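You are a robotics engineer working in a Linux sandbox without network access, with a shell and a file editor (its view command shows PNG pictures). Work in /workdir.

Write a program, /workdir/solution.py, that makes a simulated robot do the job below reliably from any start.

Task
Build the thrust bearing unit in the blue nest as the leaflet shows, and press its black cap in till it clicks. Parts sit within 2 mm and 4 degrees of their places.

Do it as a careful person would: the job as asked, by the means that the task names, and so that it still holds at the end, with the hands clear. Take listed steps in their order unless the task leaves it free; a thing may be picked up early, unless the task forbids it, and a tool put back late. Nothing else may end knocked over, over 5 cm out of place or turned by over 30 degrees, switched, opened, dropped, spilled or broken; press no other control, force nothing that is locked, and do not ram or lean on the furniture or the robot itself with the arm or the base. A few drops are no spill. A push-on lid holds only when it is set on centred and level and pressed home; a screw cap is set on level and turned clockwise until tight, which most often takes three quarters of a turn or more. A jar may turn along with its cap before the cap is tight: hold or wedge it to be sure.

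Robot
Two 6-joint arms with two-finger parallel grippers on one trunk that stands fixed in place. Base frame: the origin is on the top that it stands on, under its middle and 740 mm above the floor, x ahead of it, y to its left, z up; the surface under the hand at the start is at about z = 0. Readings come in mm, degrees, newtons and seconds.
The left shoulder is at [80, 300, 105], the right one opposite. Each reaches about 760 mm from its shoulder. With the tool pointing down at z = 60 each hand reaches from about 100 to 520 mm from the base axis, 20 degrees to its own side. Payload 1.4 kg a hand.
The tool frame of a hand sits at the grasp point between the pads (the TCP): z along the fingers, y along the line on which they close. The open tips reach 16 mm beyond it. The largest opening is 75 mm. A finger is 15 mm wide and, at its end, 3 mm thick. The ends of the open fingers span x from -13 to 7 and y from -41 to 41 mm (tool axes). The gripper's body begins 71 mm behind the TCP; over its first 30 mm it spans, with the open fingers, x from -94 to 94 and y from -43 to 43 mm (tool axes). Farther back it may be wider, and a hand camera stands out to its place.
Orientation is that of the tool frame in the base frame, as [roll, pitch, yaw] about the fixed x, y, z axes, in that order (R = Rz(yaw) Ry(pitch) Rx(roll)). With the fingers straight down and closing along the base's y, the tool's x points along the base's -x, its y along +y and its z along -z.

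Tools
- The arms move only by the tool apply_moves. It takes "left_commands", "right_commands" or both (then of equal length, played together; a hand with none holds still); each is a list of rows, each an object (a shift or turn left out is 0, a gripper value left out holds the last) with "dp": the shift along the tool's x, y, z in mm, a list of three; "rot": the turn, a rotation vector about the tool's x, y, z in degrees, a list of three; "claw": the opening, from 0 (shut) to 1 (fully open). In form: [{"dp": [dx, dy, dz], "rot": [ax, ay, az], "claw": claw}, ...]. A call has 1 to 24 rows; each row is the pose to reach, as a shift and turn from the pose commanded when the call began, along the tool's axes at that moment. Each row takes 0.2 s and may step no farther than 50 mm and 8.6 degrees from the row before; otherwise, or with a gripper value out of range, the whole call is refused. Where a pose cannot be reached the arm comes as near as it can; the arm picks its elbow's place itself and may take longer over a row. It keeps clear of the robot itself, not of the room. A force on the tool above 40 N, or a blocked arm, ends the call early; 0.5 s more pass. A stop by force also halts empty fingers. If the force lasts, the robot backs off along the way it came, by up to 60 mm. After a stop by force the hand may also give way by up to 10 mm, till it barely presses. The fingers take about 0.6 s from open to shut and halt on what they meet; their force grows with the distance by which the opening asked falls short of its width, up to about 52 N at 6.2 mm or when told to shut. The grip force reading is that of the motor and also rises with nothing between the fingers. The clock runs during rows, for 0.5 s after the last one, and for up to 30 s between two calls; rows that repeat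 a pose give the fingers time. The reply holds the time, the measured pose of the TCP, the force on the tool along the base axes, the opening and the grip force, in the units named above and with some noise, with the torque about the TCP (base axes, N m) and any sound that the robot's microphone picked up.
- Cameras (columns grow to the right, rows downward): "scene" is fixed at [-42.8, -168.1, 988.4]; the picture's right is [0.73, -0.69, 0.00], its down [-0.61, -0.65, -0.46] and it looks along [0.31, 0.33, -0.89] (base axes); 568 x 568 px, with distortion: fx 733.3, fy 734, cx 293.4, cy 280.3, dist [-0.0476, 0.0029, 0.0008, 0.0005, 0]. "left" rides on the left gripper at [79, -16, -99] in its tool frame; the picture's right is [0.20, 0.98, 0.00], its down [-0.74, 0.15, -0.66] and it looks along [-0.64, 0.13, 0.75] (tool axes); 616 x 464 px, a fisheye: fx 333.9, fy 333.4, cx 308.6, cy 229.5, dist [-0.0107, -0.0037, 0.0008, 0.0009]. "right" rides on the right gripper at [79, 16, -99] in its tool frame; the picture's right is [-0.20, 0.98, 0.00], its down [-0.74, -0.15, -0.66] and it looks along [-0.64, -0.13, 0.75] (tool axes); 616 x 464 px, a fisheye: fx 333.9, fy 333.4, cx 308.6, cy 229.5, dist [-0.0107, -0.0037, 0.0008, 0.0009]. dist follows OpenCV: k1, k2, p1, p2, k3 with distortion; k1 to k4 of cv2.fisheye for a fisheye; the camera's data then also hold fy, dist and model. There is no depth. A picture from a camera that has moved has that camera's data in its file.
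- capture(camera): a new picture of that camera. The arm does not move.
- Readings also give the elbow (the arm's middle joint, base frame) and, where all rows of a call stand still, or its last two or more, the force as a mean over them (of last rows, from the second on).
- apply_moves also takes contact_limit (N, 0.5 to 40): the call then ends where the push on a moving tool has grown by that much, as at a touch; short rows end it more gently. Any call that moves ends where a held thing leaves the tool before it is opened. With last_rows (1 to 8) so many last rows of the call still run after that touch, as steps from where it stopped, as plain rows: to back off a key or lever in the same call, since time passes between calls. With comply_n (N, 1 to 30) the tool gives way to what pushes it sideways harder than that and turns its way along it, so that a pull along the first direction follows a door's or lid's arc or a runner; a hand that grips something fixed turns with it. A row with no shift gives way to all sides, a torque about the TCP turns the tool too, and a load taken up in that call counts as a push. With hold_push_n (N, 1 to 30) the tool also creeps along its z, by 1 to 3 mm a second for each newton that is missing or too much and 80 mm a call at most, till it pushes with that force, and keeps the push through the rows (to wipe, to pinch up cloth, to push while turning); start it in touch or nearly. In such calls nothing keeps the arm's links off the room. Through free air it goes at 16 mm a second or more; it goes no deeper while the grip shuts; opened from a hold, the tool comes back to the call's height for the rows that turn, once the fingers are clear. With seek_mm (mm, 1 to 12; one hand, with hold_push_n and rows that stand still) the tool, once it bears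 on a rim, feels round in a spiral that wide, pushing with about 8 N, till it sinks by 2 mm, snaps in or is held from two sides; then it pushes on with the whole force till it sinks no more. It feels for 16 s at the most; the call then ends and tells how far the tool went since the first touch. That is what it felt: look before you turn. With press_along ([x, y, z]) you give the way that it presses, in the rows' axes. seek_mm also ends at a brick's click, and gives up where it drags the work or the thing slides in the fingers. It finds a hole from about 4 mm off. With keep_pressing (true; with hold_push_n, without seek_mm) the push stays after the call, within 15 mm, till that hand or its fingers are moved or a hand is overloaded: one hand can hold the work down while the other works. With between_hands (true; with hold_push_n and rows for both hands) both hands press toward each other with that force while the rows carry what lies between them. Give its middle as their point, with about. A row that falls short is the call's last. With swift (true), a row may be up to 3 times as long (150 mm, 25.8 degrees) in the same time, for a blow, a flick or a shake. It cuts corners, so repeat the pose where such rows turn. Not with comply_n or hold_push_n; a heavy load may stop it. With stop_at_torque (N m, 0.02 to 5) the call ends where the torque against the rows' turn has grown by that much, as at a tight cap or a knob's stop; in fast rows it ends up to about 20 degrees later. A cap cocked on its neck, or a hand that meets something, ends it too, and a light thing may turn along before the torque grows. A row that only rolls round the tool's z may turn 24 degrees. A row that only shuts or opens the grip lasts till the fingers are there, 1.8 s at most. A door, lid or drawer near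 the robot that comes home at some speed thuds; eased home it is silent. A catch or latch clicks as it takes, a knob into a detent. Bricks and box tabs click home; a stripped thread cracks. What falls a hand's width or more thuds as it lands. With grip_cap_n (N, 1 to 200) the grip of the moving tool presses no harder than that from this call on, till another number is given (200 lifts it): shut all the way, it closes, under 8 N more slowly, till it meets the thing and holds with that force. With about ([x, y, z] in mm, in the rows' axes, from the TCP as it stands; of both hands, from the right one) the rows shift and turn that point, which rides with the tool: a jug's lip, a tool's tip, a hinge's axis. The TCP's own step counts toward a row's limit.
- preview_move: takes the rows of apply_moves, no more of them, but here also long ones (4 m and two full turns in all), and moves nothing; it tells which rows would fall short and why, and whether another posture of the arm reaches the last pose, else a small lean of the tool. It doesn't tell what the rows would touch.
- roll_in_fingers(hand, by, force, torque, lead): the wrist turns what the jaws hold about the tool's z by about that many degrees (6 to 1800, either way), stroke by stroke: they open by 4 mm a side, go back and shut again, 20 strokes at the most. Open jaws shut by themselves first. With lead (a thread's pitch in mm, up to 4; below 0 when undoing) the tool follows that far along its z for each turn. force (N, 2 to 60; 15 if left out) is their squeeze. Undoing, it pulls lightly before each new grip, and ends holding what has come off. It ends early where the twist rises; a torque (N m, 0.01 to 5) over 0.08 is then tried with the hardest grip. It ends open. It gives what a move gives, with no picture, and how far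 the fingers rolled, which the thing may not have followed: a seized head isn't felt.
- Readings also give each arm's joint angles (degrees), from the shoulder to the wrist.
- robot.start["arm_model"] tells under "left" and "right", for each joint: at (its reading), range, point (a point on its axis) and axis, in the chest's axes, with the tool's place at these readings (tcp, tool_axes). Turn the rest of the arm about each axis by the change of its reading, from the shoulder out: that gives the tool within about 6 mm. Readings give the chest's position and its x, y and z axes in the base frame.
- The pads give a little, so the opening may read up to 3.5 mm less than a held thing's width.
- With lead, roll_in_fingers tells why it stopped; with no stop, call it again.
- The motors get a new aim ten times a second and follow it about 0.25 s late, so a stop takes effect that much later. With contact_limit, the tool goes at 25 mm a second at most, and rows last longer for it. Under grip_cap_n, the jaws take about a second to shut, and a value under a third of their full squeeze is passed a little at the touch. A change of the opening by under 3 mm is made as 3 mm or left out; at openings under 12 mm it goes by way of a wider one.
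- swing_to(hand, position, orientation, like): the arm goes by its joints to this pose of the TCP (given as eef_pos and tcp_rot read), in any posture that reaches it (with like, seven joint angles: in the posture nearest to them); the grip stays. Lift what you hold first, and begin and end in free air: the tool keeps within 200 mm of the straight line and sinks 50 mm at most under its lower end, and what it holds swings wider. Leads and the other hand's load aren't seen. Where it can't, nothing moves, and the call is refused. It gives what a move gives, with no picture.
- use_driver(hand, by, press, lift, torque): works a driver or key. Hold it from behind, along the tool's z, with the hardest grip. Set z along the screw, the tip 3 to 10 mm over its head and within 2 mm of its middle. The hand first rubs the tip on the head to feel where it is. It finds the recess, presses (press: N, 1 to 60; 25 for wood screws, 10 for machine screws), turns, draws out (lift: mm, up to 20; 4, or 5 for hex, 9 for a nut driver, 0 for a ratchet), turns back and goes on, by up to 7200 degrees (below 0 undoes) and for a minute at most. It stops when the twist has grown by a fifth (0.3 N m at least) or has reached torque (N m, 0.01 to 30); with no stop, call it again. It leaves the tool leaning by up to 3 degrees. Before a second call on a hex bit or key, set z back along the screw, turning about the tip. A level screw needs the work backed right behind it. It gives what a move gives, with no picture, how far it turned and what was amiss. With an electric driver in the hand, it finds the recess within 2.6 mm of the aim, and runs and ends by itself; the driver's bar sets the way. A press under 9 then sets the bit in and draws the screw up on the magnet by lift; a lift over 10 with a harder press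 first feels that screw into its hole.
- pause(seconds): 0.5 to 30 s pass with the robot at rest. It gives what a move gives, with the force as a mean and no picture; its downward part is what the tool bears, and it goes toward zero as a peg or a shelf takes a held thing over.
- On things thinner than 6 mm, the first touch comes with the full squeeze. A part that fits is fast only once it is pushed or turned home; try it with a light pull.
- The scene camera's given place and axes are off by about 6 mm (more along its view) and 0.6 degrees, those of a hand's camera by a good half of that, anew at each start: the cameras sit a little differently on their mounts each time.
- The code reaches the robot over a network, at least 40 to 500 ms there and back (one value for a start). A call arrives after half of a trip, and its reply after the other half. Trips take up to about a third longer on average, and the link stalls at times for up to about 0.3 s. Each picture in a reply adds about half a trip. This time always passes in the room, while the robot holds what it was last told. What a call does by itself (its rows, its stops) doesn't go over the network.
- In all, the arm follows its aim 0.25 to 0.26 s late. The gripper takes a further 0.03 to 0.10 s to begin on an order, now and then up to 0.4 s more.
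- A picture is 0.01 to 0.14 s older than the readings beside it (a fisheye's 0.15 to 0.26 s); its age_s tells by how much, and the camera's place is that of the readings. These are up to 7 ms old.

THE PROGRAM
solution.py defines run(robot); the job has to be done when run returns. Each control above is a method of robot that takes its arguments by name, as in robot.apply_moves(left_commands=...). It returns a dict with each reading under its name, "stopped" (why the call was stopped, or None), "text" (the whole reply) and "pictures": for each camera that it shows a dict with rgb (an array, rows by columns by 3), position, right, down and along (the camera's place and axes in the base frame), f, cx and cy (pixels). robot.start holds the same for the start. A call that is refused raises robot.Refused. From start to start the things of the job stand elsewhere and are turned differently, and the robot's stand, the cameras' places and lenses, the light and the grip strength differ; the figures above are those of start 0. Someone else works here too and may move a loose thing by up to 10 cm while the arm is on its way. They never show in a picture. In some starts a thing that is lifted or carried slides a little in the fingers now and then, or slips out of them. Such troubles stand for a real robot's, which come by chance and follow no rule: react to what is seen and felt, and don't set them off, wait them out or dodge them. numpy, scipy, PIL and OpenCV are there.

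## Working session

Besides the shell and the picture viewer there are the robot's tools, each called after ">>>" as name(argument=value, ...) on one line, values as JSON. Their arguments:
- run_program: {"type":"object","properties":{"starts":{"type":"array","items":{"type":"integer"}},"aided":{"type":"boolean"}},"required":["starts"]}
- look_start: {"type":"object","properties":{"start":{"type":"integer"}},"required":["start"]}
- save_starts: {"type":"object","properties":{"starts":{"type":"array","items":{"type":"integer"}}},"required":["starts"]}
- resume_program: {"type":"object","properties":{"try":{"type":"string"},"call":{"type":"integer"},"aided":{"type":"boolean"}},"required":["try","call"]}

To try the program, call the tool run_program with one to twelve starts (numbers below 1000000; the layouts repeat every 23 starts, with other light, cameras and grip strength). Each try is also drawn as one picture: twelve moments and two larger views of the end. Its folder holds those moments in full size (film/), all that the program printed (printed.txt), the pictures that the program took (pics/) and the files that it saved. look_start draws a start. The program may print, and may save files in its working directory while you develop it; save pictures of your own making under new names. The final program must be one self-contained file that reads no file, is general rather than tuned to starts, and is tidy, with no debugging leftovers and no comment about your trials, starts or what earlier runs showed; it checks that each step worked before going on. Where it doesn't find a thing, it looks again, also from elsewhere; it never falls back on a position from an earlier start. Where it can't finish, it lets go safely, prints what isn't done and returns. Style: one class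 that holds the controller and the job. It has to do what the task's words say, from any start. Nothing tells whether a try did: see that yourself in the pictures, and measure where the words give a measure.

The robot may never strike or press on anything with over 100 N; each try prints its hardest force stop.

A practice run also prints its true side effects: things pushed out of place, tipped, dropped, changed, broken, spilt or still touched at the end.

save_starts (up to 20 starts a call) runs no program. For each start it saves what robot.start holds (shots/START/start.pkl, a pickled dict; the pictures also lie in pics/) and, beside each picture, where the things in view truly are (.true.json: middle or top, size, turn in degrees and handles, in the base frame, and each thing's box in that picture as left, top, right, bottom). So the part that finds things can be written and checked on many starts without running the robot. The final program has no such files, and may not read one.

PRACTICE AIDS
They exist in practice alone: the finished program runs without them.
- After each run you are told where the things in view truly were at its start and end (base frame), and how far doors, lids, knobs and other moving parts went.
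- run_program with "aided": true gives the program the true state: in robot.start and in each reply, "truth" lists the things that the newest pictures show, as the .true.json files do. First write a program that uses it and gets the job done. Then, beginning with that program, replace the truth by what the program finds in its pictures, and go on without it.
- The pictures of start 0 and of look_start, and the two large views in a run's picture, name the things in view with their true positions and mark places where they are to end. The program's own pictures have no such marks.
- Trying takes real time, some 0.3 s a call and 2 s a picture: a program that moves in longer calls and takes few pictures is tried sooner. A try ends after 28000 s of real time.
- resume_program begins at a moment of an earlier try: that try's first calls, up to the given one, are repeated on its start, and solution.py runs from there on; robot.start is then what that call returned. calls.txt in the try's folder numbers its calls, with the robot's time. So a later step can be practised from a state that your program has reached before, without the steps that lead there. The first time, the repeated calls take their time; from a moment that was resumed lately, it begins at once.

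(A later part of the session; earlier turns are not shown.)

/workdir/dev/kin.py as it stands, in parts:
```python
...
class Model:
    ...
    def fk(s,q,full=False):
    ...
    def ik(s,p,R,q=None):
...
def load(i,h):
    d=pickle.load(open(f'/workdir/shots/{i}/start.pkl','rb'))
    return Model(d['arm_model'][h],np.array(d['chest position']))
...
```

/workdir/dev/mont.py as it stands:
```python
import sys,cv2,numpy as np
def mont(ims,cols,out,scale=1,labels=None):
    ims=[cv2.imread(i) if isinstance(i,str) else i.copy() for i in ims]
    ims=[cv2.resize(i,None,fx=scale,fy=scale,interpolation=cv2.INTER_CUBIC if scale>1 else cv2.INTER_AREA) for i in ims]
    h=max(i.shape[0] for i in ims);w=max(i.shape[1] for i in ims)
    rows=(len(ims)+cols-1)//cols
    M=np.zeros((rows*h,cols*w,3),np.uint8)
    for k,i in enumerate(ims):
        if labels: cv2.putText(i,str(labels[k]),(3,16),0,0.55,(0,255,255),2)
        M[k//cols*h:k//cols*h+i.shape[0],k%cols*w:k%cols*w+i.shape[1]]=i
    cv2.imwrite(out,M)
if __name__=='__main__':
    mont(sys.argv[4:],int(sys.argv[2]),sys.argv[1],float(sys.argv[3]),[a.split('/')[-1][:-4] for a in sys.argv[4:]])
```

```bash
cd /workdir; ls -R runs/003_start10 | head -80; cut -c1-700 runs/003_start10/printed.txt | head -60; head -20 runs/003_start10/calls.txt | cut -c1-200
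```

```text
runs/003_start10:
calls.txt
film
film.png
log.pkl
pics
printed.txt
solution.py

runs/003_start10/film:
00_0s.png
01_6s.png
02_11s.png
03_17s.png
04_24s.png
05_30s.png
06_36s.png
07_43s.png
08_48s.png
09_55s.png
10_58s.png
11_58s.png

runs/003_start10/pics:
000_left.json
000_left.png
000_right.json
000_right.png
000_scene.json
000_scene.png
002_right.json
002_right.png
006_right.json
006_right.png
009_right.json
009_right.png
013_right.json
013_right.png
017_right.json
017_right.png
020_right.json
020_right.png
024_right.json
024_right.png
028_right.json
028_right.png
031_right.json
031_right.png
034_right.json
034_right.png
036_right.json
036_right.png
041_left.json
041_left.png
045_left.json
045_left.png
048_left.json
048_left.png
052_left.json
052_left.png
053_scene.json
053_scene.png
/workdir/runs/003_start10 ['.link', 'solution.py', 'printed.txt', 'pics'] True ['Refused', 'start']
[{'name': 'plated bearing cup', 'centre': [206.0, -210.0, 14.0], 'size': [60.0, 60.0, 27.0], 'yaw': 174.0, 'tilt': 0, 'foot_top_z': [0.0, 27.0]}, {'name': 'bearing washer', 'centre': [366.0, 138.0, 24.0], 'size': [50.0, 50.0, 4.0], 'yaw': -62.0, 'tilt': 0, 'foot_top_z': [22.0, 27.0]}, {'name': 'roller cage', 'centre': [295.0, 272.0, 25.0], 'size': [49.0, 49.0, 6.0], 'yaw': -62.0, 'tilt': 0, 'foot_top_z': [22.0, 28.0]}, {'name': 'bearing washer', 'centre': [331.0, 205.0, 24.0], 'size': [50.0, 50.0, 4.0], 'yaw': -62.0, 'tilt': 0, 'foot_top_z': [22.0, 27.0]}, {'name': 'dust cap', 'centre': [332.0, -177.0, 17.0], 'size': [57.0, 57.0, 33.0], 'yaw': 162.0, 'tilt': 0, 'foot_top_z': [0.0, 33.0]}, {'
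1.8 go [ 300 -200  130] err [-2.3  3.5 -0.1] [ 0.6  2.  -0.9] [2.4, 2.1, 1.2] None []
time_s: 1.8
left_eef_pos: [399.1, 292.9, 115.2]
left_tcp_rot: [-179.1, 0.0, -179.4]
left_ft_force: [-0.5, -1.5, -0.5]
left_moment: [0.01, 0.0, 0.02]
left_grip_width: 75.1
left_grip_force: 0.1
left_joint angles: [0.6, 24.9, 0.0, 76.4, 78.7, 89.1, 1.2]
left_elbow: [190.8, 299.1, 345.1]
right_eef_pos: [297.7, -196.5, 129.9]
right_tcp_rot: [178.5, -1.4, -150.9]
right_ft_force: [2.4, 2.1, 1.2]
right_moment: [0.03, 0.05, 0.0]
right_grip_width: 75.1
right_grip_force: 0.0
right_joint angles: [23.6, 8.0, 0.0, 95.2, 78.3, 88.7, -5.5]
right_elbow: [111.8, -276.9, 365.9]
right joints allow a turn about the tool's z of: [130.0, -110.0]
chest position: [0.1, 0.1, 104.8]
chest axes: [[1.0, 0.0, 0.0], [0.0, 1.0, 0.0], [0.0, 0.0, 1.0]]
{'stopped': None, 'time_s': 1.8, 'left_eef_pos': [399.1, 292.9, 115.2], 'left_tcp_rot': [-179.1, 0.0, -179.4], 'left_ft_force': [-0.5, -1.5, -0.5], 'left_moment': [0.01, 0.0, 0.02], 'left_grip_width': 75.1, 'left_grip_force': 0.1, 'left_joint angles': [0.6, 24.9, 0.0, 76.4, 78.7, 89.1, 1.2], 'left_elbow': [190.8, 299.1, 345.1], 'right_eef_pos': [297.7, -196.5, 129.9], 'right_tcp_rot': [178.5, -1.4, -150.9], 'right_ft_force': [2.4, 2.1, 1.2], 'right_moment': [0.03, 0.05, 0.0], 'right_grip_width': 75.1, 'right_grip_force': 0.0, 'right_joint angles': [23.6, 8.0, 0.0, 95.2, 78.3, 88.7, -5.5], 'right_elbow': [111.8, -276.9, 365.9], "right joints allow a turn about the tool's z of": [130.0, -110.0
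{'stopped': None, 'text': 'taken', 'taken': '', 'truth': [{'name': 'plated bearing cup', 'centre': [206.0, -210.0, 14.0], 'size': [60.0, 60.0, 27.0], 'yaw': 174.0, 'tilt': 0, 'foot_top_z': [0.0, 27.0]}, {'name': 'bearing washer', 'centre': [366.0, 138.0, 24.0], 'size': [50.0, 50.0, 4.0], 'yaw': -62.0, 'tilt': 0, 'foot_top_z': [22.0, 27.0]}, {'name': 'roller cage', 'centre': [295.0, 272.0, 25.0], 'size': [49.0, 49.0, 6.0], 'yaw': -62.0, 'tilt': 0, 'foot_top_z': [22.0, 28.0]}, {'name': 'bearing washer', 'centre': [331.0, 205.0, 24.0], 'size': [50.0, 50.0, 4.0], 'yaw': -62.0, 'tilt': 0, 'foot_top_z': [22.0, 27.0]}, {'name': 'dust cap', 'centre': [332.0, -177.0, 17.0], 'size': [57.0, 57.0, 33.0]
4.3 go [ 206 -210   70] err [-1.1 -6.3  0. ] [-0.6  1.   1.5] [1.0, 0.1, 0.9] None []
5.7 go [ 206 -210   70] err [ 3.4  0.9 -1.5] [ 0.2 -0.9 -0.1] [1.8, 0.3, 1.3] None []
8.0 go [ 206 -210   50] err [ 2.6  0.6 13.3] [-8.8 14.8 -0.3] [0.8, 0.3, 1.6] None []
9.2 go [ 206 -210   50] err [ 3.1  0.9 13.1] [-8.7 14.6 -0.3] [2.2, -0.3, 0.9] None []
11.3 go [ 206 -210  100] err [ 7.7  3.7 -6.9] [ 1.1 -3.7 -0. ] [-2.4, -1.0, -0.8] None []
12.7 go [ 206 -210  100] err [-5.1 -4.9  0.6] [-1.8  1.1 -0.2] [-2.5, -0.1, -1.0] None []
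15.4 go [ 332 -177   70] err [-12.7  -3.9   1.5] [-1.5  1.9 -0.5] [-3.2, -1.4, -1.5] None []
16.8 go [ 332 -177   70] err [ 0.5 -0.1  2.4] [-0.   0.4 -0.2] [-2.1, -0.5, -0.9] None []
19.5 go [ 332 -177   55] err [ 2.4  2.2 -7.2] [-0.7  2.  -0.3] [2.1, 1.6, 0.3] None []
20.9 go [ 332 -177   55] err [6.6 2.4 2.2] [ 1.3 -1.4  0.1] [1.7, 0.9, 1.2] None []
23.7 go [ 332 -177  100] err [2.5 1.5 0.9] [ 3.2 -3.   0.6] [-1.7, -1.6, -1.4] None []
25.1 go [ 332 -177  100] err [-3.3 -1.2  0.1] [-0.3  0.7  0.4] [-2.1, -0.8, -1.6] None []
28.2 go [290  10  70] err [ 2.5  0.4 -1.3] [0.1 0.2 0.3] [-1.9, -2.6, -0.9] None []
29.6 go [290  10  70] err [ 0.1 -1.4 -0.8] [-0.4  0.5 -0.3] [-1.6, -1.8, -0.7] None []
32.1 go [290  10  45] err [ -9.6 -11.8 -11.2] [-4.8  3.9 -0.1] [2.4, 1.7, 0.7] None []
33.5 go [290  10  45] err [5.4 7.4 3.5] [ 2.  -1.5 -0.2] [2.0, 2.3, 0.3] None []
36.1 go [290  10  70] err [8.9 9.8 7.7] [ 3.8 -5.4  0.4] [-2.0, -2.6, -2.0] None []
39.4 go [ 290 -200  120] err [ 4.1 -2.   6.1] [-3.1  1.5 -0.7] [2.0, 1.5, 0.2] None []
{'stopped': None, 'text': 'right hand would fall short: row 1 (row 1: joint 4 at its end (1 is at the shoulder); short by 166.0 mm and 0.0 degrees; no clear posture reaches the last pose from here)', 'right hand would fall short': 'row 1 (row 1: joint 4 at its end (1 is at the shoulder); short by 166.0 mm and 0.0 degrees; no clear posture reaches the last pose from here)', 'truth': [{'name': 'plated bearing cup', 'centre': [206.0, -210.0, 14.0], 'size': [60.0, 60.0, 27.0], 'yaw': 174.0, 'tilt': 0, 'foot_top_z': [0.0, 27.0]}, {'name': 'bearing washer', 'centre': [366.0, 138.0, 24.0], 'size': [50.0, 50.0, 4.0], 'yaw': -62.0, 'tilt': 0, 'foot_top_z': [22.0, 27.0]}, {'name': 'roller cage', 'cent
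42.6 go [331 205  70] err [-3.7 -0.6 -3.2] [0.  2.8 1.2] [3.4, -1.6, 1.2] None []
44.0 go [331 205  70] err [1.4 0.4 0.6] [-0.2 -0.8  0.4] [3.3, -0.4, 0.8] None []
46.7 go [331 205  50] err [-4.7  4.1 -0.6] [ 1.1  1.3 -0.8] [1.5, -0.8, 0.1] None []
48.1 go [331 205  50] err [ 7.2 -1.1  2.2] [-0.  -2.  -0.8] [2.1, -0.5, 0.4] None []
50.8 go [295 272  70] err [ 3.9 -6.3 -2.9] [-1.6 -3.2  0.8] [-1.5, -0.3, -1.4] None []
52.2 go [295 272  70] err [-5.4 -1.5  0.7] [-0.4  0.9 -0.3] [-2.0, -0.4, -1.5] None []
54.9 go [295 272  50] err [-6.1  7.   1. ] [1.9 3.7 0.5] [1.4, -1.2, 0.8] None []
56.3 go [295 272  50] err [4.5 0.9 0.8] [ 0.  -1.  -0.5] [2.7, 0.4, 0.7] None []
1 1.8 s apply_moves
2 2.2 s capture
3 4.3 s apply_moves
4 5.7 s apply_moves
5 6.1 s capture
6 8.0 s apply_moves
7 9.2 s apply_moves
8 9.7 s capture
9 11.3 s apply_moves
10 12.7 s apply_moves
11 13.2 s capture
12 15.4 s apply_moves
13 16.8 s apply_moves
14 17.3 s capture
15 19.5 s apply_moves
16 20.9 s apply_moves
17 21.4 s capture
18 23.7 s apply_moves
19 25.1 s apply_moves
20 25.6 s capture
```

View /workdir/runs/003_start10/film.png

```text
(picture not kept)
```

```bash
cd /workdir/runs/003_start10/pics; python3 /workdir/dev/mont.py /workdir/dev/v.png 3 1 006_right.png 013_right.png 017_right.png 020_right.png 028_right.png 034_right.png 041_left.png 045_left.png 048_left.png
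```

```text
(no output)
```

View /workdir/dev/v.png

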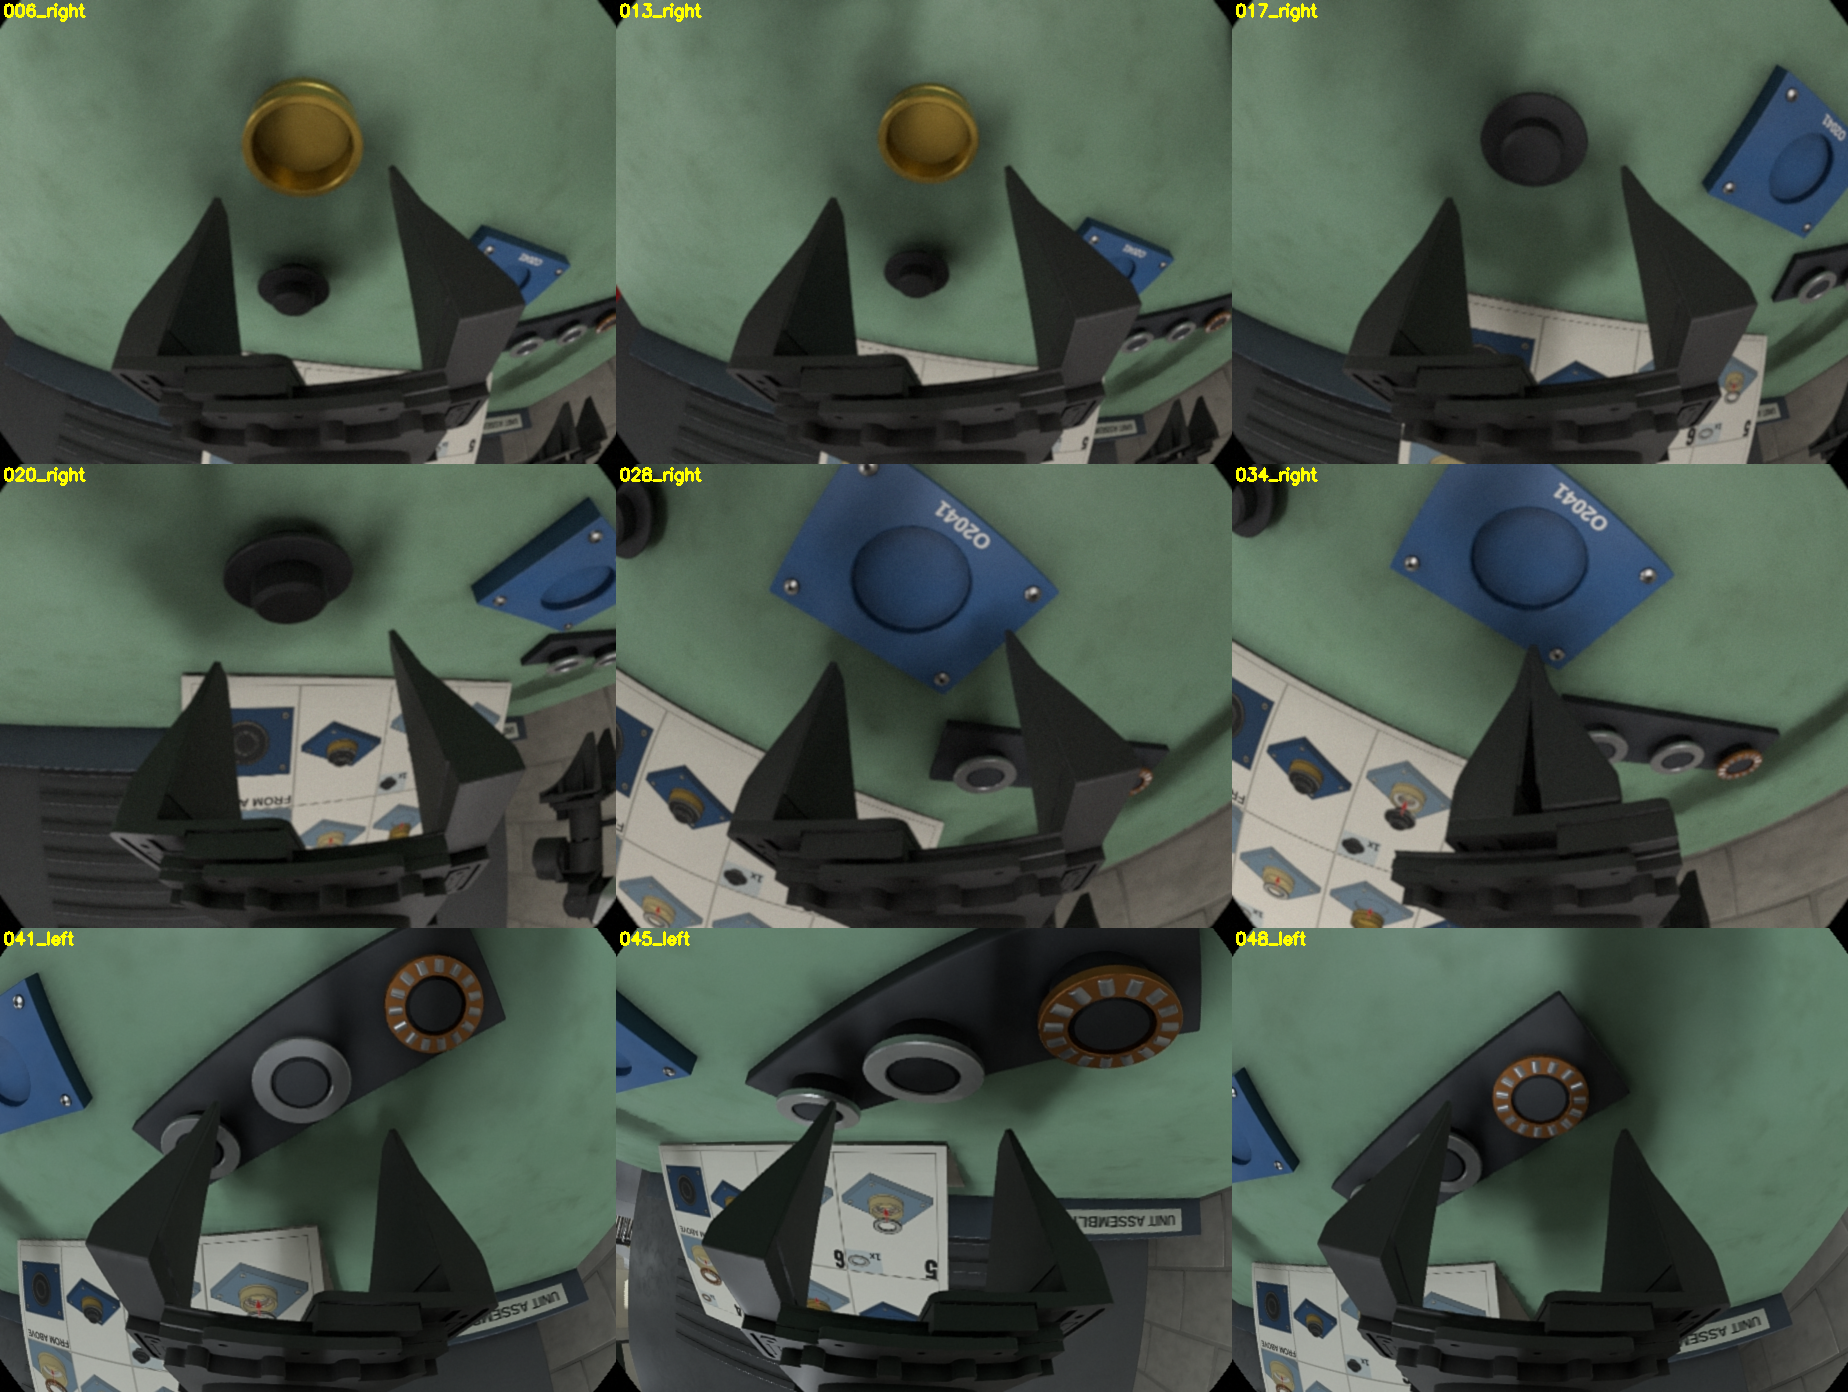

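```bash
cd /workdir/dev; cat > zoom.py <<'E'
import cv2,numpy as np
from mont import mont
def crop(f,x,y,r,g=1.0,size=600):
    a=cv2.imread(f) if isinstance(f,str) else f
    a=cv2.getRectSubPix(a,(2*r,2*r),(x,y))
    a=(255*(a/255.)**(1/g)).astype(np.uint8)
    return cv2.resize(a,(size,size),interpolation=cv2.INTER_CUBIC)
E
python3 -c "
from zoom import *
d='../runs/003_start10/pics/'
mont([crop(d+'006_right.png',302,138,72,1.3),crop(d+'009_right.png',302,125,80,1.3),crop(d+'020_right.png',288,112,75,2),crop(d+'031_right.png',300,110,110,1.5),crop(d+'045_left.png',308,135,72,1.6),crop(d+'045_left.png',494,85,80,1.6)],3,'v.png')"
```

```text
(no output)
```

View /workdir/dev/v.png

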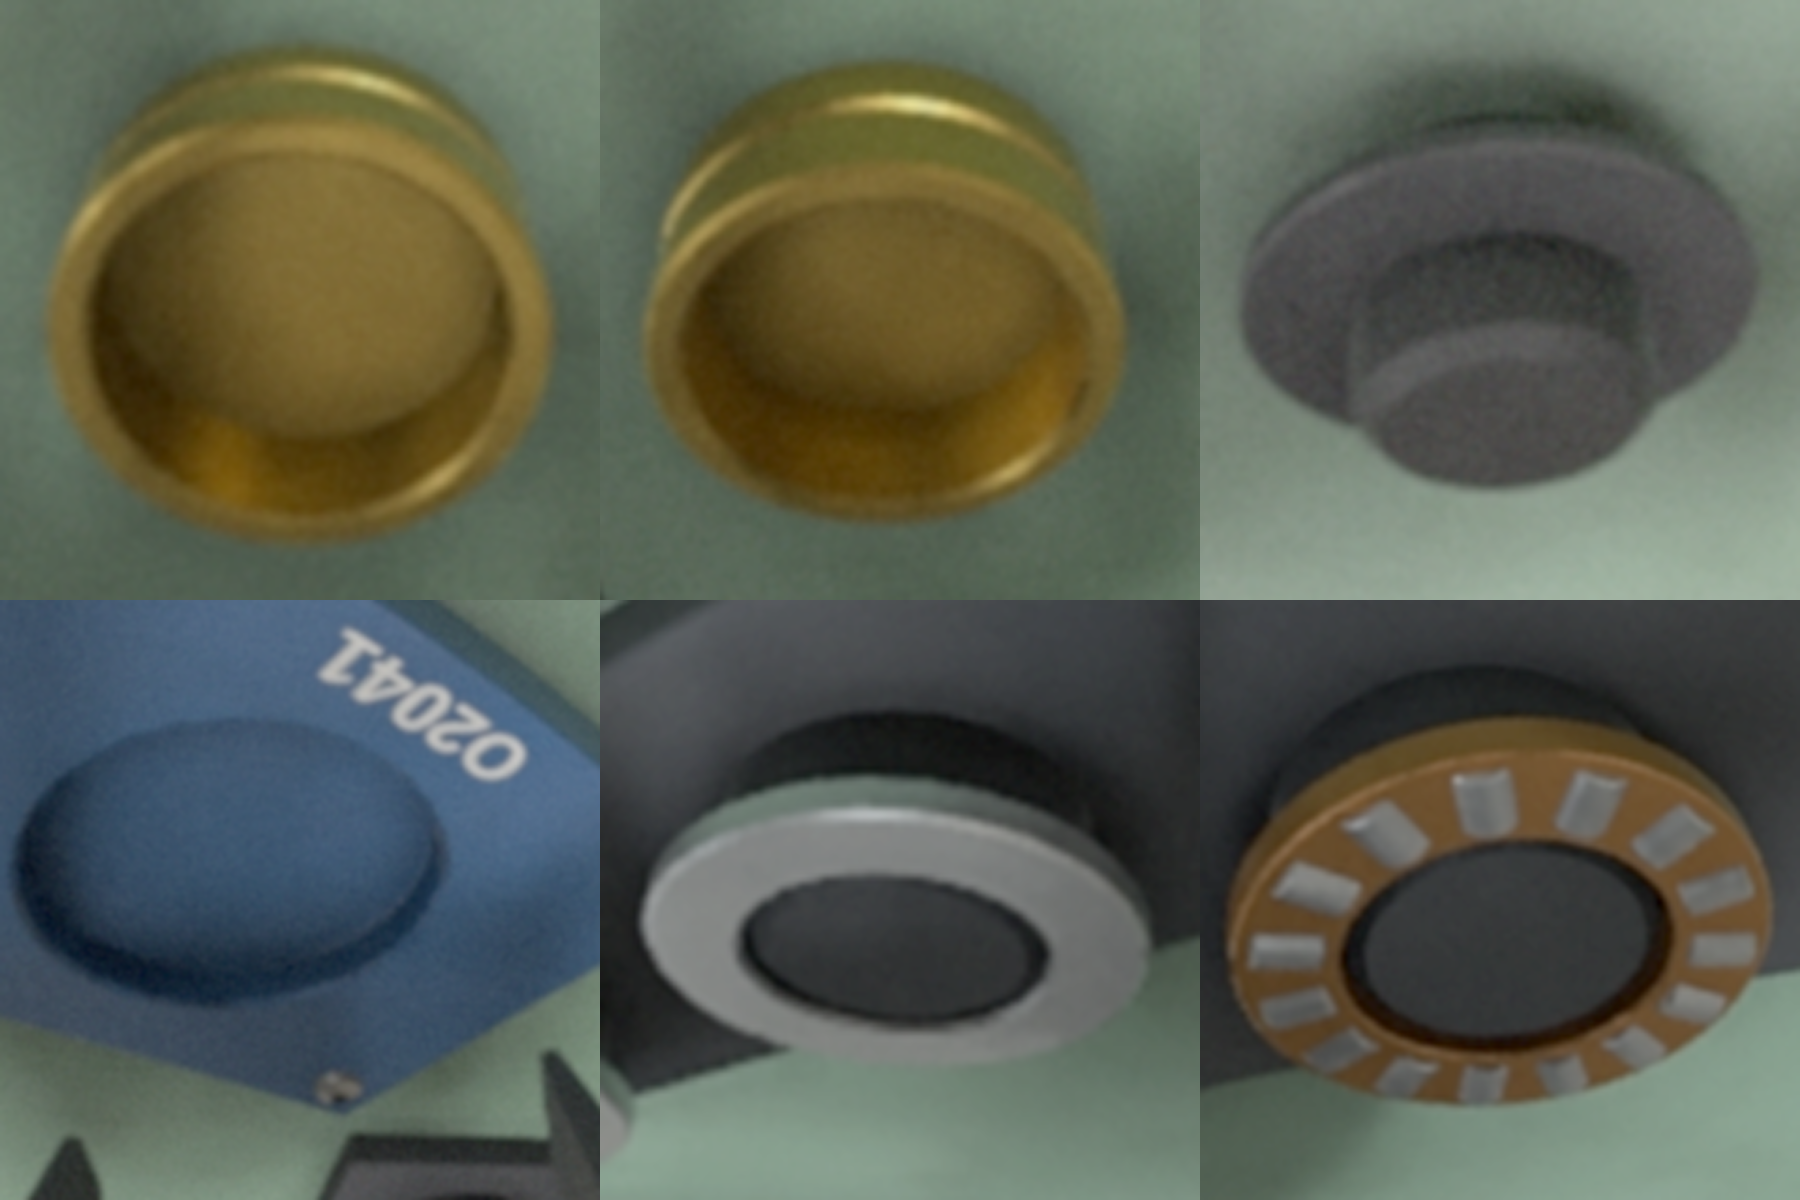

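```bash
cd /workdir; cat > dev/xp.py <<'E'
import numpy as np, os, sys, pickle, time
from scipy.spatial.transform import Rotation as Rot
from kin import Model
DOWN=np.diag([-1,1,-1.])
def ori(yaw,tilt=0,roll=0):
    return Rot.from_euler('ZYX',[yaw,-tilt,roll],degrees=True).as_matrix()@DOWN
class X:
    def __init__(s,robot):
        s.r=robot; s.last=robot.start; s.log=[]; s.pics=[]
        s.cmd={h:s.pose(h) for h in('left','right')}
        s.m={h:Model(robot.start['arm_model'][h],np.array([0,0,105.])) for h in('left','right')}
        for m in s.m.values(): m.R=Rot.from_matrix(m.R).as_matrix()
    def pose(s,h):
        return np.array(s.last[h+'_eef_pos']),Rot.from_euler('xyz',s.last[h+'_tcp_rot'],degrees=True).as_matrix()
    def q(s,h): return np.array(s.last[h+'_joint angles'])[[0,1,3,4,5,6]]
    def rec(s,h,tag=''):
        s.log.append(dict(h=h,tag=tag,cmd=s.cmd[h],pose=s.pose(h),q=s.q(h),r={k:v for k,v in s.last.items() if k!='pictures'}))
    def swing(s,h,p,R):
        s.last=s.r.swing_to(hand=h,position=list(map(float,p)),orientation=list(Rot.from_matrix(R).as_euler('xyz',degrees=True)))
        s.cmd[h]=(np.array(p,float),R); s.rec(h,'swing')
    def path(s,h,poses,claw=None,tag='',**kw):
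        p0,R0=s.cmd[h]
        rows=[dict(dp=list(R0.T@(np.array(p)-p0)),rot=list(np.degrees(Rot.from_matrix(R0.T@R).as_rotvec()))) for p,R in poses]
        if claw is not None: rows[0]['claw']=claw
        s.last=s.r.apply_moves(**{h+'_commands':rows},**kw)
        s.cmd[h]=(np.array(poses[-1][0],float),poses[-1][1]); s.rec(h,tag)
    def go(s,h,p,R,claw=None,step=30,hold=0,**kw):
        p0,R0=s.cmd[h]; p=np.array(p,float)
        rv=Rot.from_matrix(R0.T@R).as_rotvec()
        n=int(max(np.linalg.norm(p-p0)/step,np.degrees(np.linalg.norm(rv))/7))+1
        s.path(h,[(p0+(p-p0)*k/n,R0@Rot.from_rotvec(rv*k/n).as_matrix()) for k in list(range(1,n+1))+[n]*hold],claw,**kw)
    def cap(s,h,tag=''):
        r=s.r.capture(camera=h); s.pics.append(dict(h=h,tag=tag,pic=r['pictures'][h],r={k:v for k,v in s.last.items() if k!='pictures'},cmd=s.cmd.get(h))); return r['pictures'][h]
    def save(s):
        pickle.dump(dict(log=s.log,pics=s.pics,start=s.r.start),open('log.pkl','wb'))
E
cat > solution.py <<'E'
import sys; sys.path.insert(0,'/workdir/dev')
from xp import *
def run(robot):
    x=X(robot)
    for h,sg in (('right',-1),('left',1)):
        m=x.m[h]
        p=np.array([290,sg*100,90.]);R=ori(-sg*40)
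        x.swing(h,p,R)
        x.last=robot.pause(seconds=1);x.rec(h,'pause')
        x.go(h,p,R,tag='still')
        q0,_,_=m.ik(p,R)
        for j in range(6):
            st=[.3,.3,.3,.7,.7,.7][j]
            for k in [1,2,3,4,3,2,1,0,-1,-2,-3,-4,0]:
                q=q0.copy();q[j]+=k*st
                x.path(h,[m.fk(q)],tag=f'j{j}')
        x.swing(h,[330,sg*330,120],ori(0))
    x.save()
E
```

```text
(no output)
```

>>> run_program(starts=[10,7])

```text
start 10: the program ran to its end; ended at 200 s after 164 calls; force stops 0; side effects: none; picture: runs/004_start10/film.png
truly, at the start (base frame, mm): plated bearing cup middle [206.0, -210.0, 14.0], turned 174.0 degrees; bearing washer middle [366.0, 138.0, 24.0], turned -62.0 degrees; roller cage middle [295.0, 272.0, 25.0], turned -62.0 degrees; bearing washer middle [331.0, 205.0, 24.0], turned -62.0 degrees; dust cap middle [332.0, -177.0, 17.0], turned 162.0 degrees; peg board middle [331.0, 205.0, 13.0], turned -62.0 degrees; leaflet middle [588.0, -10.0, 133.0], turned -88.0 degrees
truly, at the end (base frame, mm): plated bearing cup middle [206.0, -210.0, 14.0], turned 174.0 degrees; bearing washer middle [366.0, 138.0, 24.0], turned -62.0 degrees; roller cage middle [295.0, 272.0, 25.0], turned -62.0 degrees; bearing washer middle [331.0, 205.0, 24.0], turned -62.0 degrees; dust cap middle [332.0, -177.0, 17.0], turned 162.0 degrees; peg board middle [331.0, 205.0, 13.0], turned -62.0 degrees; leaflet middle [588.0, -10.0, 133.0], turned -88.0 degrees

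start 7: the program ran to its end; ended at 198 s after 164 calls; force stops 0; side effects: none; picture: runs/004_start7/film.png
truly, at the start (base frame, mm): plated bearing cup middle [181.0, -77.0, 14.0], turned 141.0 degrees; bearing washer middle [144.0, 61.0, 24.0], turned -117.0 degrees; roller cage middle [213.0, 196.0, 25.0], turned -117.0 degrees; bearing washer middle [179.0, 129.0, 24.0], turned -117.0 degrees; dust cap middle [288.0, -188.0, 17.0], turned -40.0 degrees; leaflet middle [597.0, -121.0, 133.0], turned -106.0 degrees; peg board middle [179.0, 129.0, 13.0], turned -117.0 degrees
truly, at the end (base frame, mm): plated bearing cup middle [181.0, -77.0, 14.0], turned 141.0 degrees; bearing washer middle [144.0, 61.0, 24.0], turned -117.0 degrees; roller cage middle [213.0, 196.0, 25.0], turned -117.0 degrees; bearing washer middle [179.0, 129.0, 24.0], turned -117.0 degrees; dust cap middle [288.0, -188.0, 17.0], turned -40.0 degrees; peg board middle [179.0, 129.0, 13.0], turned -117.0 degrees; leaflet middle [597.0, -121.0, 133.0], turned -106.0 degrees
```

```bash
cd /workdir/dev; python3 -c "import matplotlib" ; cat > a1.py <<'E'
from xp import *
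np.set_printoptions(precision=2,suppress=True,linewidth=200)
for run in sys.argv[1:]:
  D=pickle.load(open(f'../runs/{run}/log.pkl','rb'))
  M={h:Model(D['start']['arm_model'][h],np.array([0,0,105.])) for h in('left','right')}
  for m in M.values(): m.R=Rot.from_matrix(m.R).as_matrix()
  rows={}
  for l in D['log']:
    m=M[l['h']]
    qc=m.ik(*l['cmd'],l['q'])[0]; qm=m.ik(*l['pose'],l['q'])[0]
    if l['tag'][0]!='j': print(l['h'],l['tag'],l['r']['time_s'],'cmd',qc,'q-cmd',l['q']-qc,'ik-q',qm-l['q'],l['pose'][0]-l['cmd'][0])
    else:
        j=int(l['tag'][1]); rows.setdefault((l['h'],j),[]).append((qc[j],l['q'][j],qm[j]))
  for k,v in rows.items():
    v=np.array(v);v-=v[7,0]
    print(k,'c',v[:,0]);print('        ik ',v[:,2])
E
python3 a1.py 004_start10 004_start7
```

```text
right swing 1.4 cmd [40.87 17.18 92.71 70.11 90.    0.87] q-cmd [ 0.03  1.62 -1.01  1.79 -1.5  -0.87] ik-q [-0.01  0.05 -0.11  0.06 -0.   -0.01] [-4.7  0.9 -2.7]
right pause 3.5 cmd [40.87 17.18 92.71 70.11 90.    0.87] q-cmd [ 0.13  1.62 -0.81  1.19 -1.3  -0.67] ik-q [ 0.   -0.05  0.01  0.03 -0.01  0.01] [-4.   1.8 -3.9]
right still 4.7 cmd [40.87 17.18 92.71 70.11 90.    0.87] q-cmd [ 0.13  1.62 -0.81  1.19 -1.3  -0.67] ik-q [-0.01 -0.06  0.03  0.03 -0.01 -0.01] [-4.   1.7 -3.9]
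right swing 99.6 cmd [-5.47  9.43 95.5  75.07 90.   -5.47] q-cmd [ 0.17  1.17 -1.1  -1.57 -0.1   0.97] ik-q [-0.    0.03  0.02  0.06 -0.01  0.  ] [11.4  0.8 -2.5]
left swing 101.2 cmd [40.88 17.19 92.7  70.11 90.    0.88] q-cmd [ 0.02  1.71 -1.1   1.59 -0.7  -0.18] ik-q [-0.    0.04 -0.06  0.01 -0.03 -0.  ] [-2.7 -0.4 -3.2]
left pause 103.2 cmd [40.88 17.19 92.7  70.11 90.    0.89] q-cmd [ 0.12  1.71 -1.    1.09 -0.6  -0.19] ik-q [ 0.01 -0.09  0.07  0.02 -0.02  0.01] [-2.1 -1.3 -3.8]
left still 104.4 cmd [40.88 17.19 92.7  70.11 90.    0.88] q-cmd [ 0.12  1.61 -0.9   1.09 -0.6  -0.18] ik-q [ 0.01  0.01 -0.03  0.02 -0.02  0.01] [-2.1 -1.3 -3.8]
left swing 199.6 cmd [-5.46  9.44 95.5  75.06 89.99 -5.46] q-cmd [-0.04  1.16 -0.8  -1.36  0.11  1.16] ik-q [ 0.03  0.06 -0.09  0.02  0.02 -0.07] [ 9.7  0.5 -3.2]
('right', 0) c [ 0.3  0.6  0.9  1.2  0.9  0.6  0.3  0.  -0.3 -0.6 -0.9 -1.2 -0. ]
        ik  [ 0.34  0.32  0.38  0.66  0.65  0.48  0.38  0.27  0.12 -0.11 -0.34 -0.63 -0.29]
('right', 1) c [ 0.3  0.6  0.9  1.2  0.9  0.6  0.3  0.  -0.3 -0.6 -0.9 -1.2  0. ]
        ik  [1.36 1.38 1.36 1.44 1.35 1.42 1.4  1.32 1.31 1.26 0.63 0.61 0.61]
('right', 2) c [ 0.3  0.6  0.9  1.2  0.9  0.6  0.3  0.  -0.3 -0.6 -0.9 -1.2  0. ]
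        ik  [-0.02 -0.05 -0.    0.66  0.7   0.68  0.72  0.69  0.65  0.65  0.39  0.18  0.1 ]
('right', 3) c [ 0.7   1.4   2.1   2.8   2.1   1.4   0.71  0.   -0.7  -1.4  -2.1  -2.8  -0.  ]
        ik  [ 0.81  0.94  1.13  1.37  1.35  1.17  1.12  1.    0.81  0.08 -0.8  -1.46 -1.16]
('right', 4) c [ 0.7  1.4  2.1  2.8  2.1  1.4  0.7  0.  -0.7 -1.4 -2.1 -2.8  0. ]
        ik  [-0.6   0.11  0.8   1.61  1.81  1.71  1.5   1.31  0.8   0.01 -0.6  -1.39 -1.19]
('right', 5) c [ 0.7   1.4   2.1   2.8   2.1   1.4   0.71  0.   -0.69 -1.4  -2.09 -2.8   0.  ]
        ik  [-0.16  0.25  1.12  1.83  1.92  1.85  1.71  0.85  0.25 -0.51 -1.06 -2.05 -1.15]
('left', 0) c [ 0.3  0.6  0.9  1.2  0.9  0.6  0.3  0.  -0.3 -0.6 -0.9 -1.2 -0. ]
        ik  [ 0.15  0.31  0.38  0.62  0.69  0.62  0.45  0.35  0.27  0.04 -0.37 -0.69 -0.39]
('left', 1) c [ 0.3  0.6  0.9  1.2  0.9  0.6  0.3  0.  -0.3 -0.6 -0.9 -1.2  0. ]
        ik  [1.44 1.42 1.41 1.4  1.48 1.42 1.35 1.33 1.31 1.17 0.93 0.73 0.63]
('left', 2) c [ 0.3   0.6   0.9   1.2   0.9   0.59  0.3   0.   -0.3  -0.6  -0.9  -1.2   0.  ]
        ik  [-0.41 -0.27 -0.1   0.42  0.44  0.43  0.43  0.41  0.32  0.33  0.21  0.09  0.09]
('left', 3) c [ 0.7  1.4  2.1  2.8  2.1  1.4  0.7  0.  -0.7 -1.4 -2.1 -2.8 -0. ]
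        ik  [ 0.77  0.88  0.98  1.56  1.56  1.47  1.42  1.31  0.42  0.   -0.68 -1.35 -1.03]
('left', 4) c [ 0.7  1.4  2.1  2.8  2.1  1.4  0.7  0.  -0.7 -1.4 -2.1 -2.8 -0. ]
        ik  [-0.3  0.5  1.2  2.   2.1  2.   1.7  1.1  0.5 -0.5 -1.1 -1.9 -1.3]
('left', 5) c [ 0.7  1.4  2.1  2.8  2.1  1.4  0.7  0.  -0.7 -1.4 -2.1 -2.8  0. ]
        ik  [-0.09  0.27  0.77  1.4   1.44  1.43  1.32  0.77  0.25 -0.4  -1.11 -1.72 -1.35]
right swing 1.4 cmd [40.88 17.18 92.72 70.1  90.    0.88] q-cmd [ 0.22  1.42 -0.72  1.7  -1.1   0.32] ik-q [ 0.07 -0.03 -0.01 -0.09  0.05  0.06] [-6.   1.2 -2.9]
right pause 3.4 cmd [40.88 17.18 92.72 70.1  90.    0.88] q-cmd [ 0.22  1.42 -0.72  1.3  -1.    0.32] ik-q [ 0.01 -0.02 -0.04  0.03 -0.04  0.01] [-4.8  1.8 -3.1]
right still 4.6 cmd [40.88 17.18 92.72 70.1  90.    0.88] q-cmd [ 0.22  1.42 -0.72  1.3  -1.    0.32] ik-q [ 0.   -0.04 -0.02  0.03 -0.04  0.  ] [-4.8  1.7 -3.1]
right swing 98.6 cmd [-5.46  9.42 95.52 75.06 89.99 -5.46] q-cmd [ 0.06  1.28 -0.92 -1.46  0.01  1.06] ik-q [-0.01 -0.04  0.04  0.   -0.08 -0.01] [10.2  0.3 -3.4]
left swing 100.3 cmd [40.89 17.18 92.72 70.1  90.    0.88] q-cmd [ 0.31  1.82 -1.12  1.8  -0.9   0.32] ik-q [ 0.05  0.04 -0.04 -0.02 -0.06  0.05] [-5.2 -2.1 -3.6]
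left pause 102.2 cmd [40.89 17.18 92.72 70.1  90.    0.88] q-cmd [ 0.31  1.82 -1.12  1.5  -0.8   0.32] ik-q [ 0.09 -0.04  0.05 -0.03  0.05  0.09] [-4.3 -2.4 -3.8]
left still 103.4 cmd [40.89 17.18 92.72 70.1  90.    0.88] q-cmd [ 0.31  1.82 -1.02  1.5  -0.8   0.32] ik-q [ 0.08 -0.05 -0.03 -0.03  0.05  0.08] [-4.3 -2.3 -3.8]
left swing 197.9 cmd [-5.45  9.42 95.52 75.06 90.   -5.46] q-cmd [-0.05  1.58 -1.12 -1.46 -0.1   0.86] ik-q [-0.07 -0.05  0.    0.05  0.02  0.03] [11.   0.7 -3.8]
('right', 0) c [ 0.3  0.6  0.9  1.2  0.9  0.6  0.3  0.  -0.3 -0.6 -0.9 -1.2 -0. ]
        ik  [ 0.37  0.46  0.59  0.59  0.63  0.4   0.29  0.26  0.21 -0.26 -0.48 -0.79 -0.38]
('right', 1) c [ 0.3  0.6  0.9  1.2  0.9  0.6  0.3  0.  -0.3 -0.6 -0.9 -1.2  0. ]
        ik  [1.23 1.28 1.24 1.22 1.22 1.19 1.2  1.17 1.21 1.11 0.77 0.4  0.41]
('right', 2) c [ 0.29  0.59  0.89  1.19  0.89  0.6   0.3   0.   -0.3  -0.6  -0.9  -1.2   0.  ]
        ik  [-0.35  0.04  0.12  0.52  0.58  0.6   0.52  0.52  0.52  0.48  0.23  0.07  0.12]
('right', 3) c [ 0.71  1.4   2.1   2.81  2.1   1.4   0.7   0.   -0.7  -1.4  -2.1  -2.8   0.01]
        ik  [ 0.89  0.97  1.09  1.44  1.45  1.34  1.19  1.07  0.67  0.03 -0.7  -1.21 -1.  ]
('right', 4) c [ 0.7  1.4  2.1  2.8  2.1  1.4  0.7  0.  -0.7 -1.4 -2.1 -2.8 -0. ]
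        ik  [-0.29  0.31  0.81  1.61  1.71  1.61  1.51  1.01  0.41 -0.19 -0.79 -1.49 -1.19]
('right', 5) c [ 0.7   1.4   2.1   2.8   2.09  1.39  0.7   0.   -0.7  -1.4  -2.1  -2.8   0.  ]
        ik  [ 0.24  0.58  1.2   1.75  1.72  1.66  1.34  0.66 -0.13 -0.59 -1.4  -2.12 -1.28]
('left', 0) c [ 0.3  0.6  0.9  1.2  0.9  0.6  0.3  0.  -0.3 -0.6 -0.9 -1.2 -0. ]
        ik  [ 0.41  0.53  0.66  0.7   0.66  0.47  0.43  0.37  0.12 -0.2  -0.62 -0.83 -0.49]
('left', 1) c [ 0.3  0.6  0.9  1.2  0.9  0.6  0.3  0.  -0.3 -0.6 -0.9 -1.2  0. ]
        ik  [1.46 1.44 1.45 1.45 1.44 1.46 1.36 1.32 1.33 1.3  0.86 0.69 0.54]
('left', 2) c [ 0.29  0.6   0.89  1.19  0.9   0.6   0.3   0.   -0.3  -0.6  -0.9  -1.2  -0.01]
        ik  [-0.31  0.23  0.25  0.66  0.7   0.6   0.62  0.52  0.61  0.11  0.05 -0.2  -0.18]
('left', 3) c [ 0.7   1.4   2.11  2.81  2.1   1.4   0.71  0.   -0.7  -1.4  -2.1  -2.8   0.01]
        ik  [ 0.86  1.01  1.13  1.57  1.68  1.49  1.36  1.25  0.86  0.23 -0.41 -1.49 -1.3 ]
('left', 4) c [ 0.7  1.4  2.1  2.8  2.1  1.4  0.7  0.  -0.7 -1.4 -2.1 -2.8 -0. ]
        ik  [-0.38  0.42  0.82  1.72  1.72  1.61  1.41  1.11  0.51 -0.19 -0.99 -1.59 -0.99]
('left', 5) c [ 0.7  1.4  2.1  2.8  2.1  1.4  0.7  0.  -0.7 -1.4 -2.1 -2.8  0. ]
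        ik  [ 0.32  0.29  0.92  1.61  1.72  1.65  1.44  0.84  0.1  -0.6  -1.31 -2.1  -1.24]Traceback (most recent call last):
  File "<string>", line 1, in <module>
    import matplotlib
ModuleNotFoundError: No module named 'matplotlib'
```

```bash
cd /workdir; cat > solution.py <<'E'
import sys; sys.path.insert(0,'/workdir/dev')
from xp import *
def run(robot):
    x=X(robot); rng=np.random.default_rng(0)
    d=np.array([.55,1.6,1.0,1.3,1.1,1.0])
    for h,sg in (('right',-1),):
        m=x.m[h]
        p=np.array([290,sg*50,90.]);R=ori(-sg*40)
        x.swing(h,p,R)
        q0,_,_=m.ik(p,R)
        s=np.array([1,1,-1,-1,1,1])
        for t in range(8):
            q=q0+rng.normal(size=6)*0.3
            off=[-d-1.5,-d-1.5,-d-1.5,d-1.2,d-.8,d-.4,d,d]
            x.path(h,[m.fk(q+s*o) for o in off],tag='A1')
        for t in range(8):
            q=q0+rng.normal(size=6)*0.3
            off=[-d-1.5,-d-1.5,-d-1.5,d-1.2,d-.8,d-.4,d,d,d,0*d]
            x.path(h,[m.fk(q+s*o) for o in off],tag='A2')
        for t in range(8):
            q=q0+rng.normal(size=6)*0.3
            off=[-d-1.5,-d-1.5,-d-1.5,d,d,d,0*d]
            x.path(h,[m.fk(q+s*o) for o in off],tag='A3')
        for t in range(8):
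            q=q0+rng.normal(size=6)*0.3
            off=[d*(-1)**k*a for k,a in enumerate(np.linspace(2.5,0.5,16))]+[0*d]
            x.path(h,[m.fk(q+s*o*[1,1,1,1,1,.7]) for o in [o*0.8 for o in off]],tag='B1')
        for t in range(8):
            q=q0+rng.normal(size=6)*0.3
            off=[d*(-1)**(k//2)*a for k,a in enumerate(np.linspace(1.8,0.8,20))]+[0*d]
            x.path(h,[m.fk(q+s*o) for o in off],tag='B2')
        for a in [1.0,1.2,1.4,1.6,1.8,2.0,2.3]:
          for sgn in (1,1,-1,-1):
            q=m.ik(*x.pose(h),q0)[0]
            x.path(h,[m.fk(q),m.fk(q+sgn*s*d*a),m.fk(q)],tag=f'P{a*sgn}')
    x.save()
E
sed -i 's/s=np.array(\[1,1,-1,-1,1,1\])/s=np.array([1,1,-1,-1,1,1])/' solution.py
cat > dev/a2.py <<'E'
from xp import *
np.set_printoptions(precision=2,suppress=True,linewidth=200)
for run in sys.argv[1:]:
  D=pickle.load(open(f'../runs/{run}/log.pkl','rb'))
  M={h:Model(D['start']['arm_model'][h],np.array([0,0,105.])) for h in('left','right')}
  for m in M.values(): m.R=Rot.from_matrix(m.R).as_matrix()
  rows={}
  for l in D['log']:
    m=M[l['h']]
    qc=m.ik(*l['cmd'],l['q'])[0]; qm=m.ik(*l['pose'],l['q'])[0]
    rows.setdefault((l['h'],l['tag']),[]).append(np.r_[qm-qc,l['pose'][0]-l['cmd'][0]])
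  for k,v in rows.items():
    v=np.array(v)
    if len(v)>2: print(k,v.mean(0),'sd',v.std(0))
    else: print(k,*v[:,:6])
E
```

```text
(no output)
```

>>> run_program(starts=[10,7])

```text
start 10: the program ran to its end; ended at 186 s after 69 calls; force stops 0; side effects: none; picture: runs/005_start10/film.png
truly, at the start (base frame, mm): plated bearing cup middle [206.0, -210.0, 14.0], turned 174.0 degrees; bearing washer middle [366.0, 138.0, 24.0], turned -62.0 degrees; roller cage middle [295.0, 272.0, 25.0], turned -62.0 degrees; bearing washer middle [331.0, 205.0, 24.0], turned -62.0 degrees; dust cap middle [332.0, -177.0, 17.0], turned 162.0 degrees; peg board middle [331.0, 205.0, 13.0], turned -62.0 degrees; leaflet middle [588.0, -10.0, 133.0], turned -88.0 degrees
truly, at the end (base frame, mm): plated bearing cup middle [206.0, -210.0, 14.0], turned 174.0 degrees; bearing washer middle [366.0, 138.0, 24.0], turned -62.0 degrees; roller cage middle [295.0, 272.0, 25.0], turned -62.0 degrees; bearing washer middle [331.0, 205.0, 24.0], turned -62.0 degrees; dust cap middle [332.0, -177.0, 17.0], turned 162.0 degrees; peg board middle [331.0, 205.0, 13.0], turned -62.0 degrees; leaflet middle [588.0, -10.0, 133.0], turned -88.0 degrees

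start 7: the program ran to its end; ended at 187 s after 69 calls; force stops 0; side effects: none; picture: runs/005_start7/film.png
truly, at the start (base frame, mm): plated bearing cup middle [181.0, -77.0, 14.0], turned 141.0 degrees; bearing washer middle [144.0, 61.0, 24.0], turned -117.0 degrees; roller cage middle [213.0, 196.0, 25.0], turned -117.0 degrees; bearing washer middle [179.0, 129.0, 24.0], turned -117.0 degrees; dust cap middle [288.0, -188.0, 17.0], turned -40.0 degrees; leaflet middle [597.0, -121.0, 133.0], turned -106.0 degrees; peg board middle [179.0, 129.0, 13.0], turned -117.0 degrees
truly, at the end (base frame, mm): plated bearing cup middle [181.0, -77.0, 14.0], turned 141.0 degrees; bearing washer middle [144.0, 61.0, 24.0], turned -117.0 degrees; roller cage middle [213.0, 196.0, 25.0], turned -117.0 degrees; bearing washer middle [179.0, 129.0, 24.0], turned -117.0 degrees; dust cap middle [288.0, -188.0, 17.0], turned -40.0 degrees; peg board middle [179.0, 129.0, 13.0], turned -117.0 degrees; leaflet middle [597.0, -121.0, 133.0], turned -106.0 degrees
```

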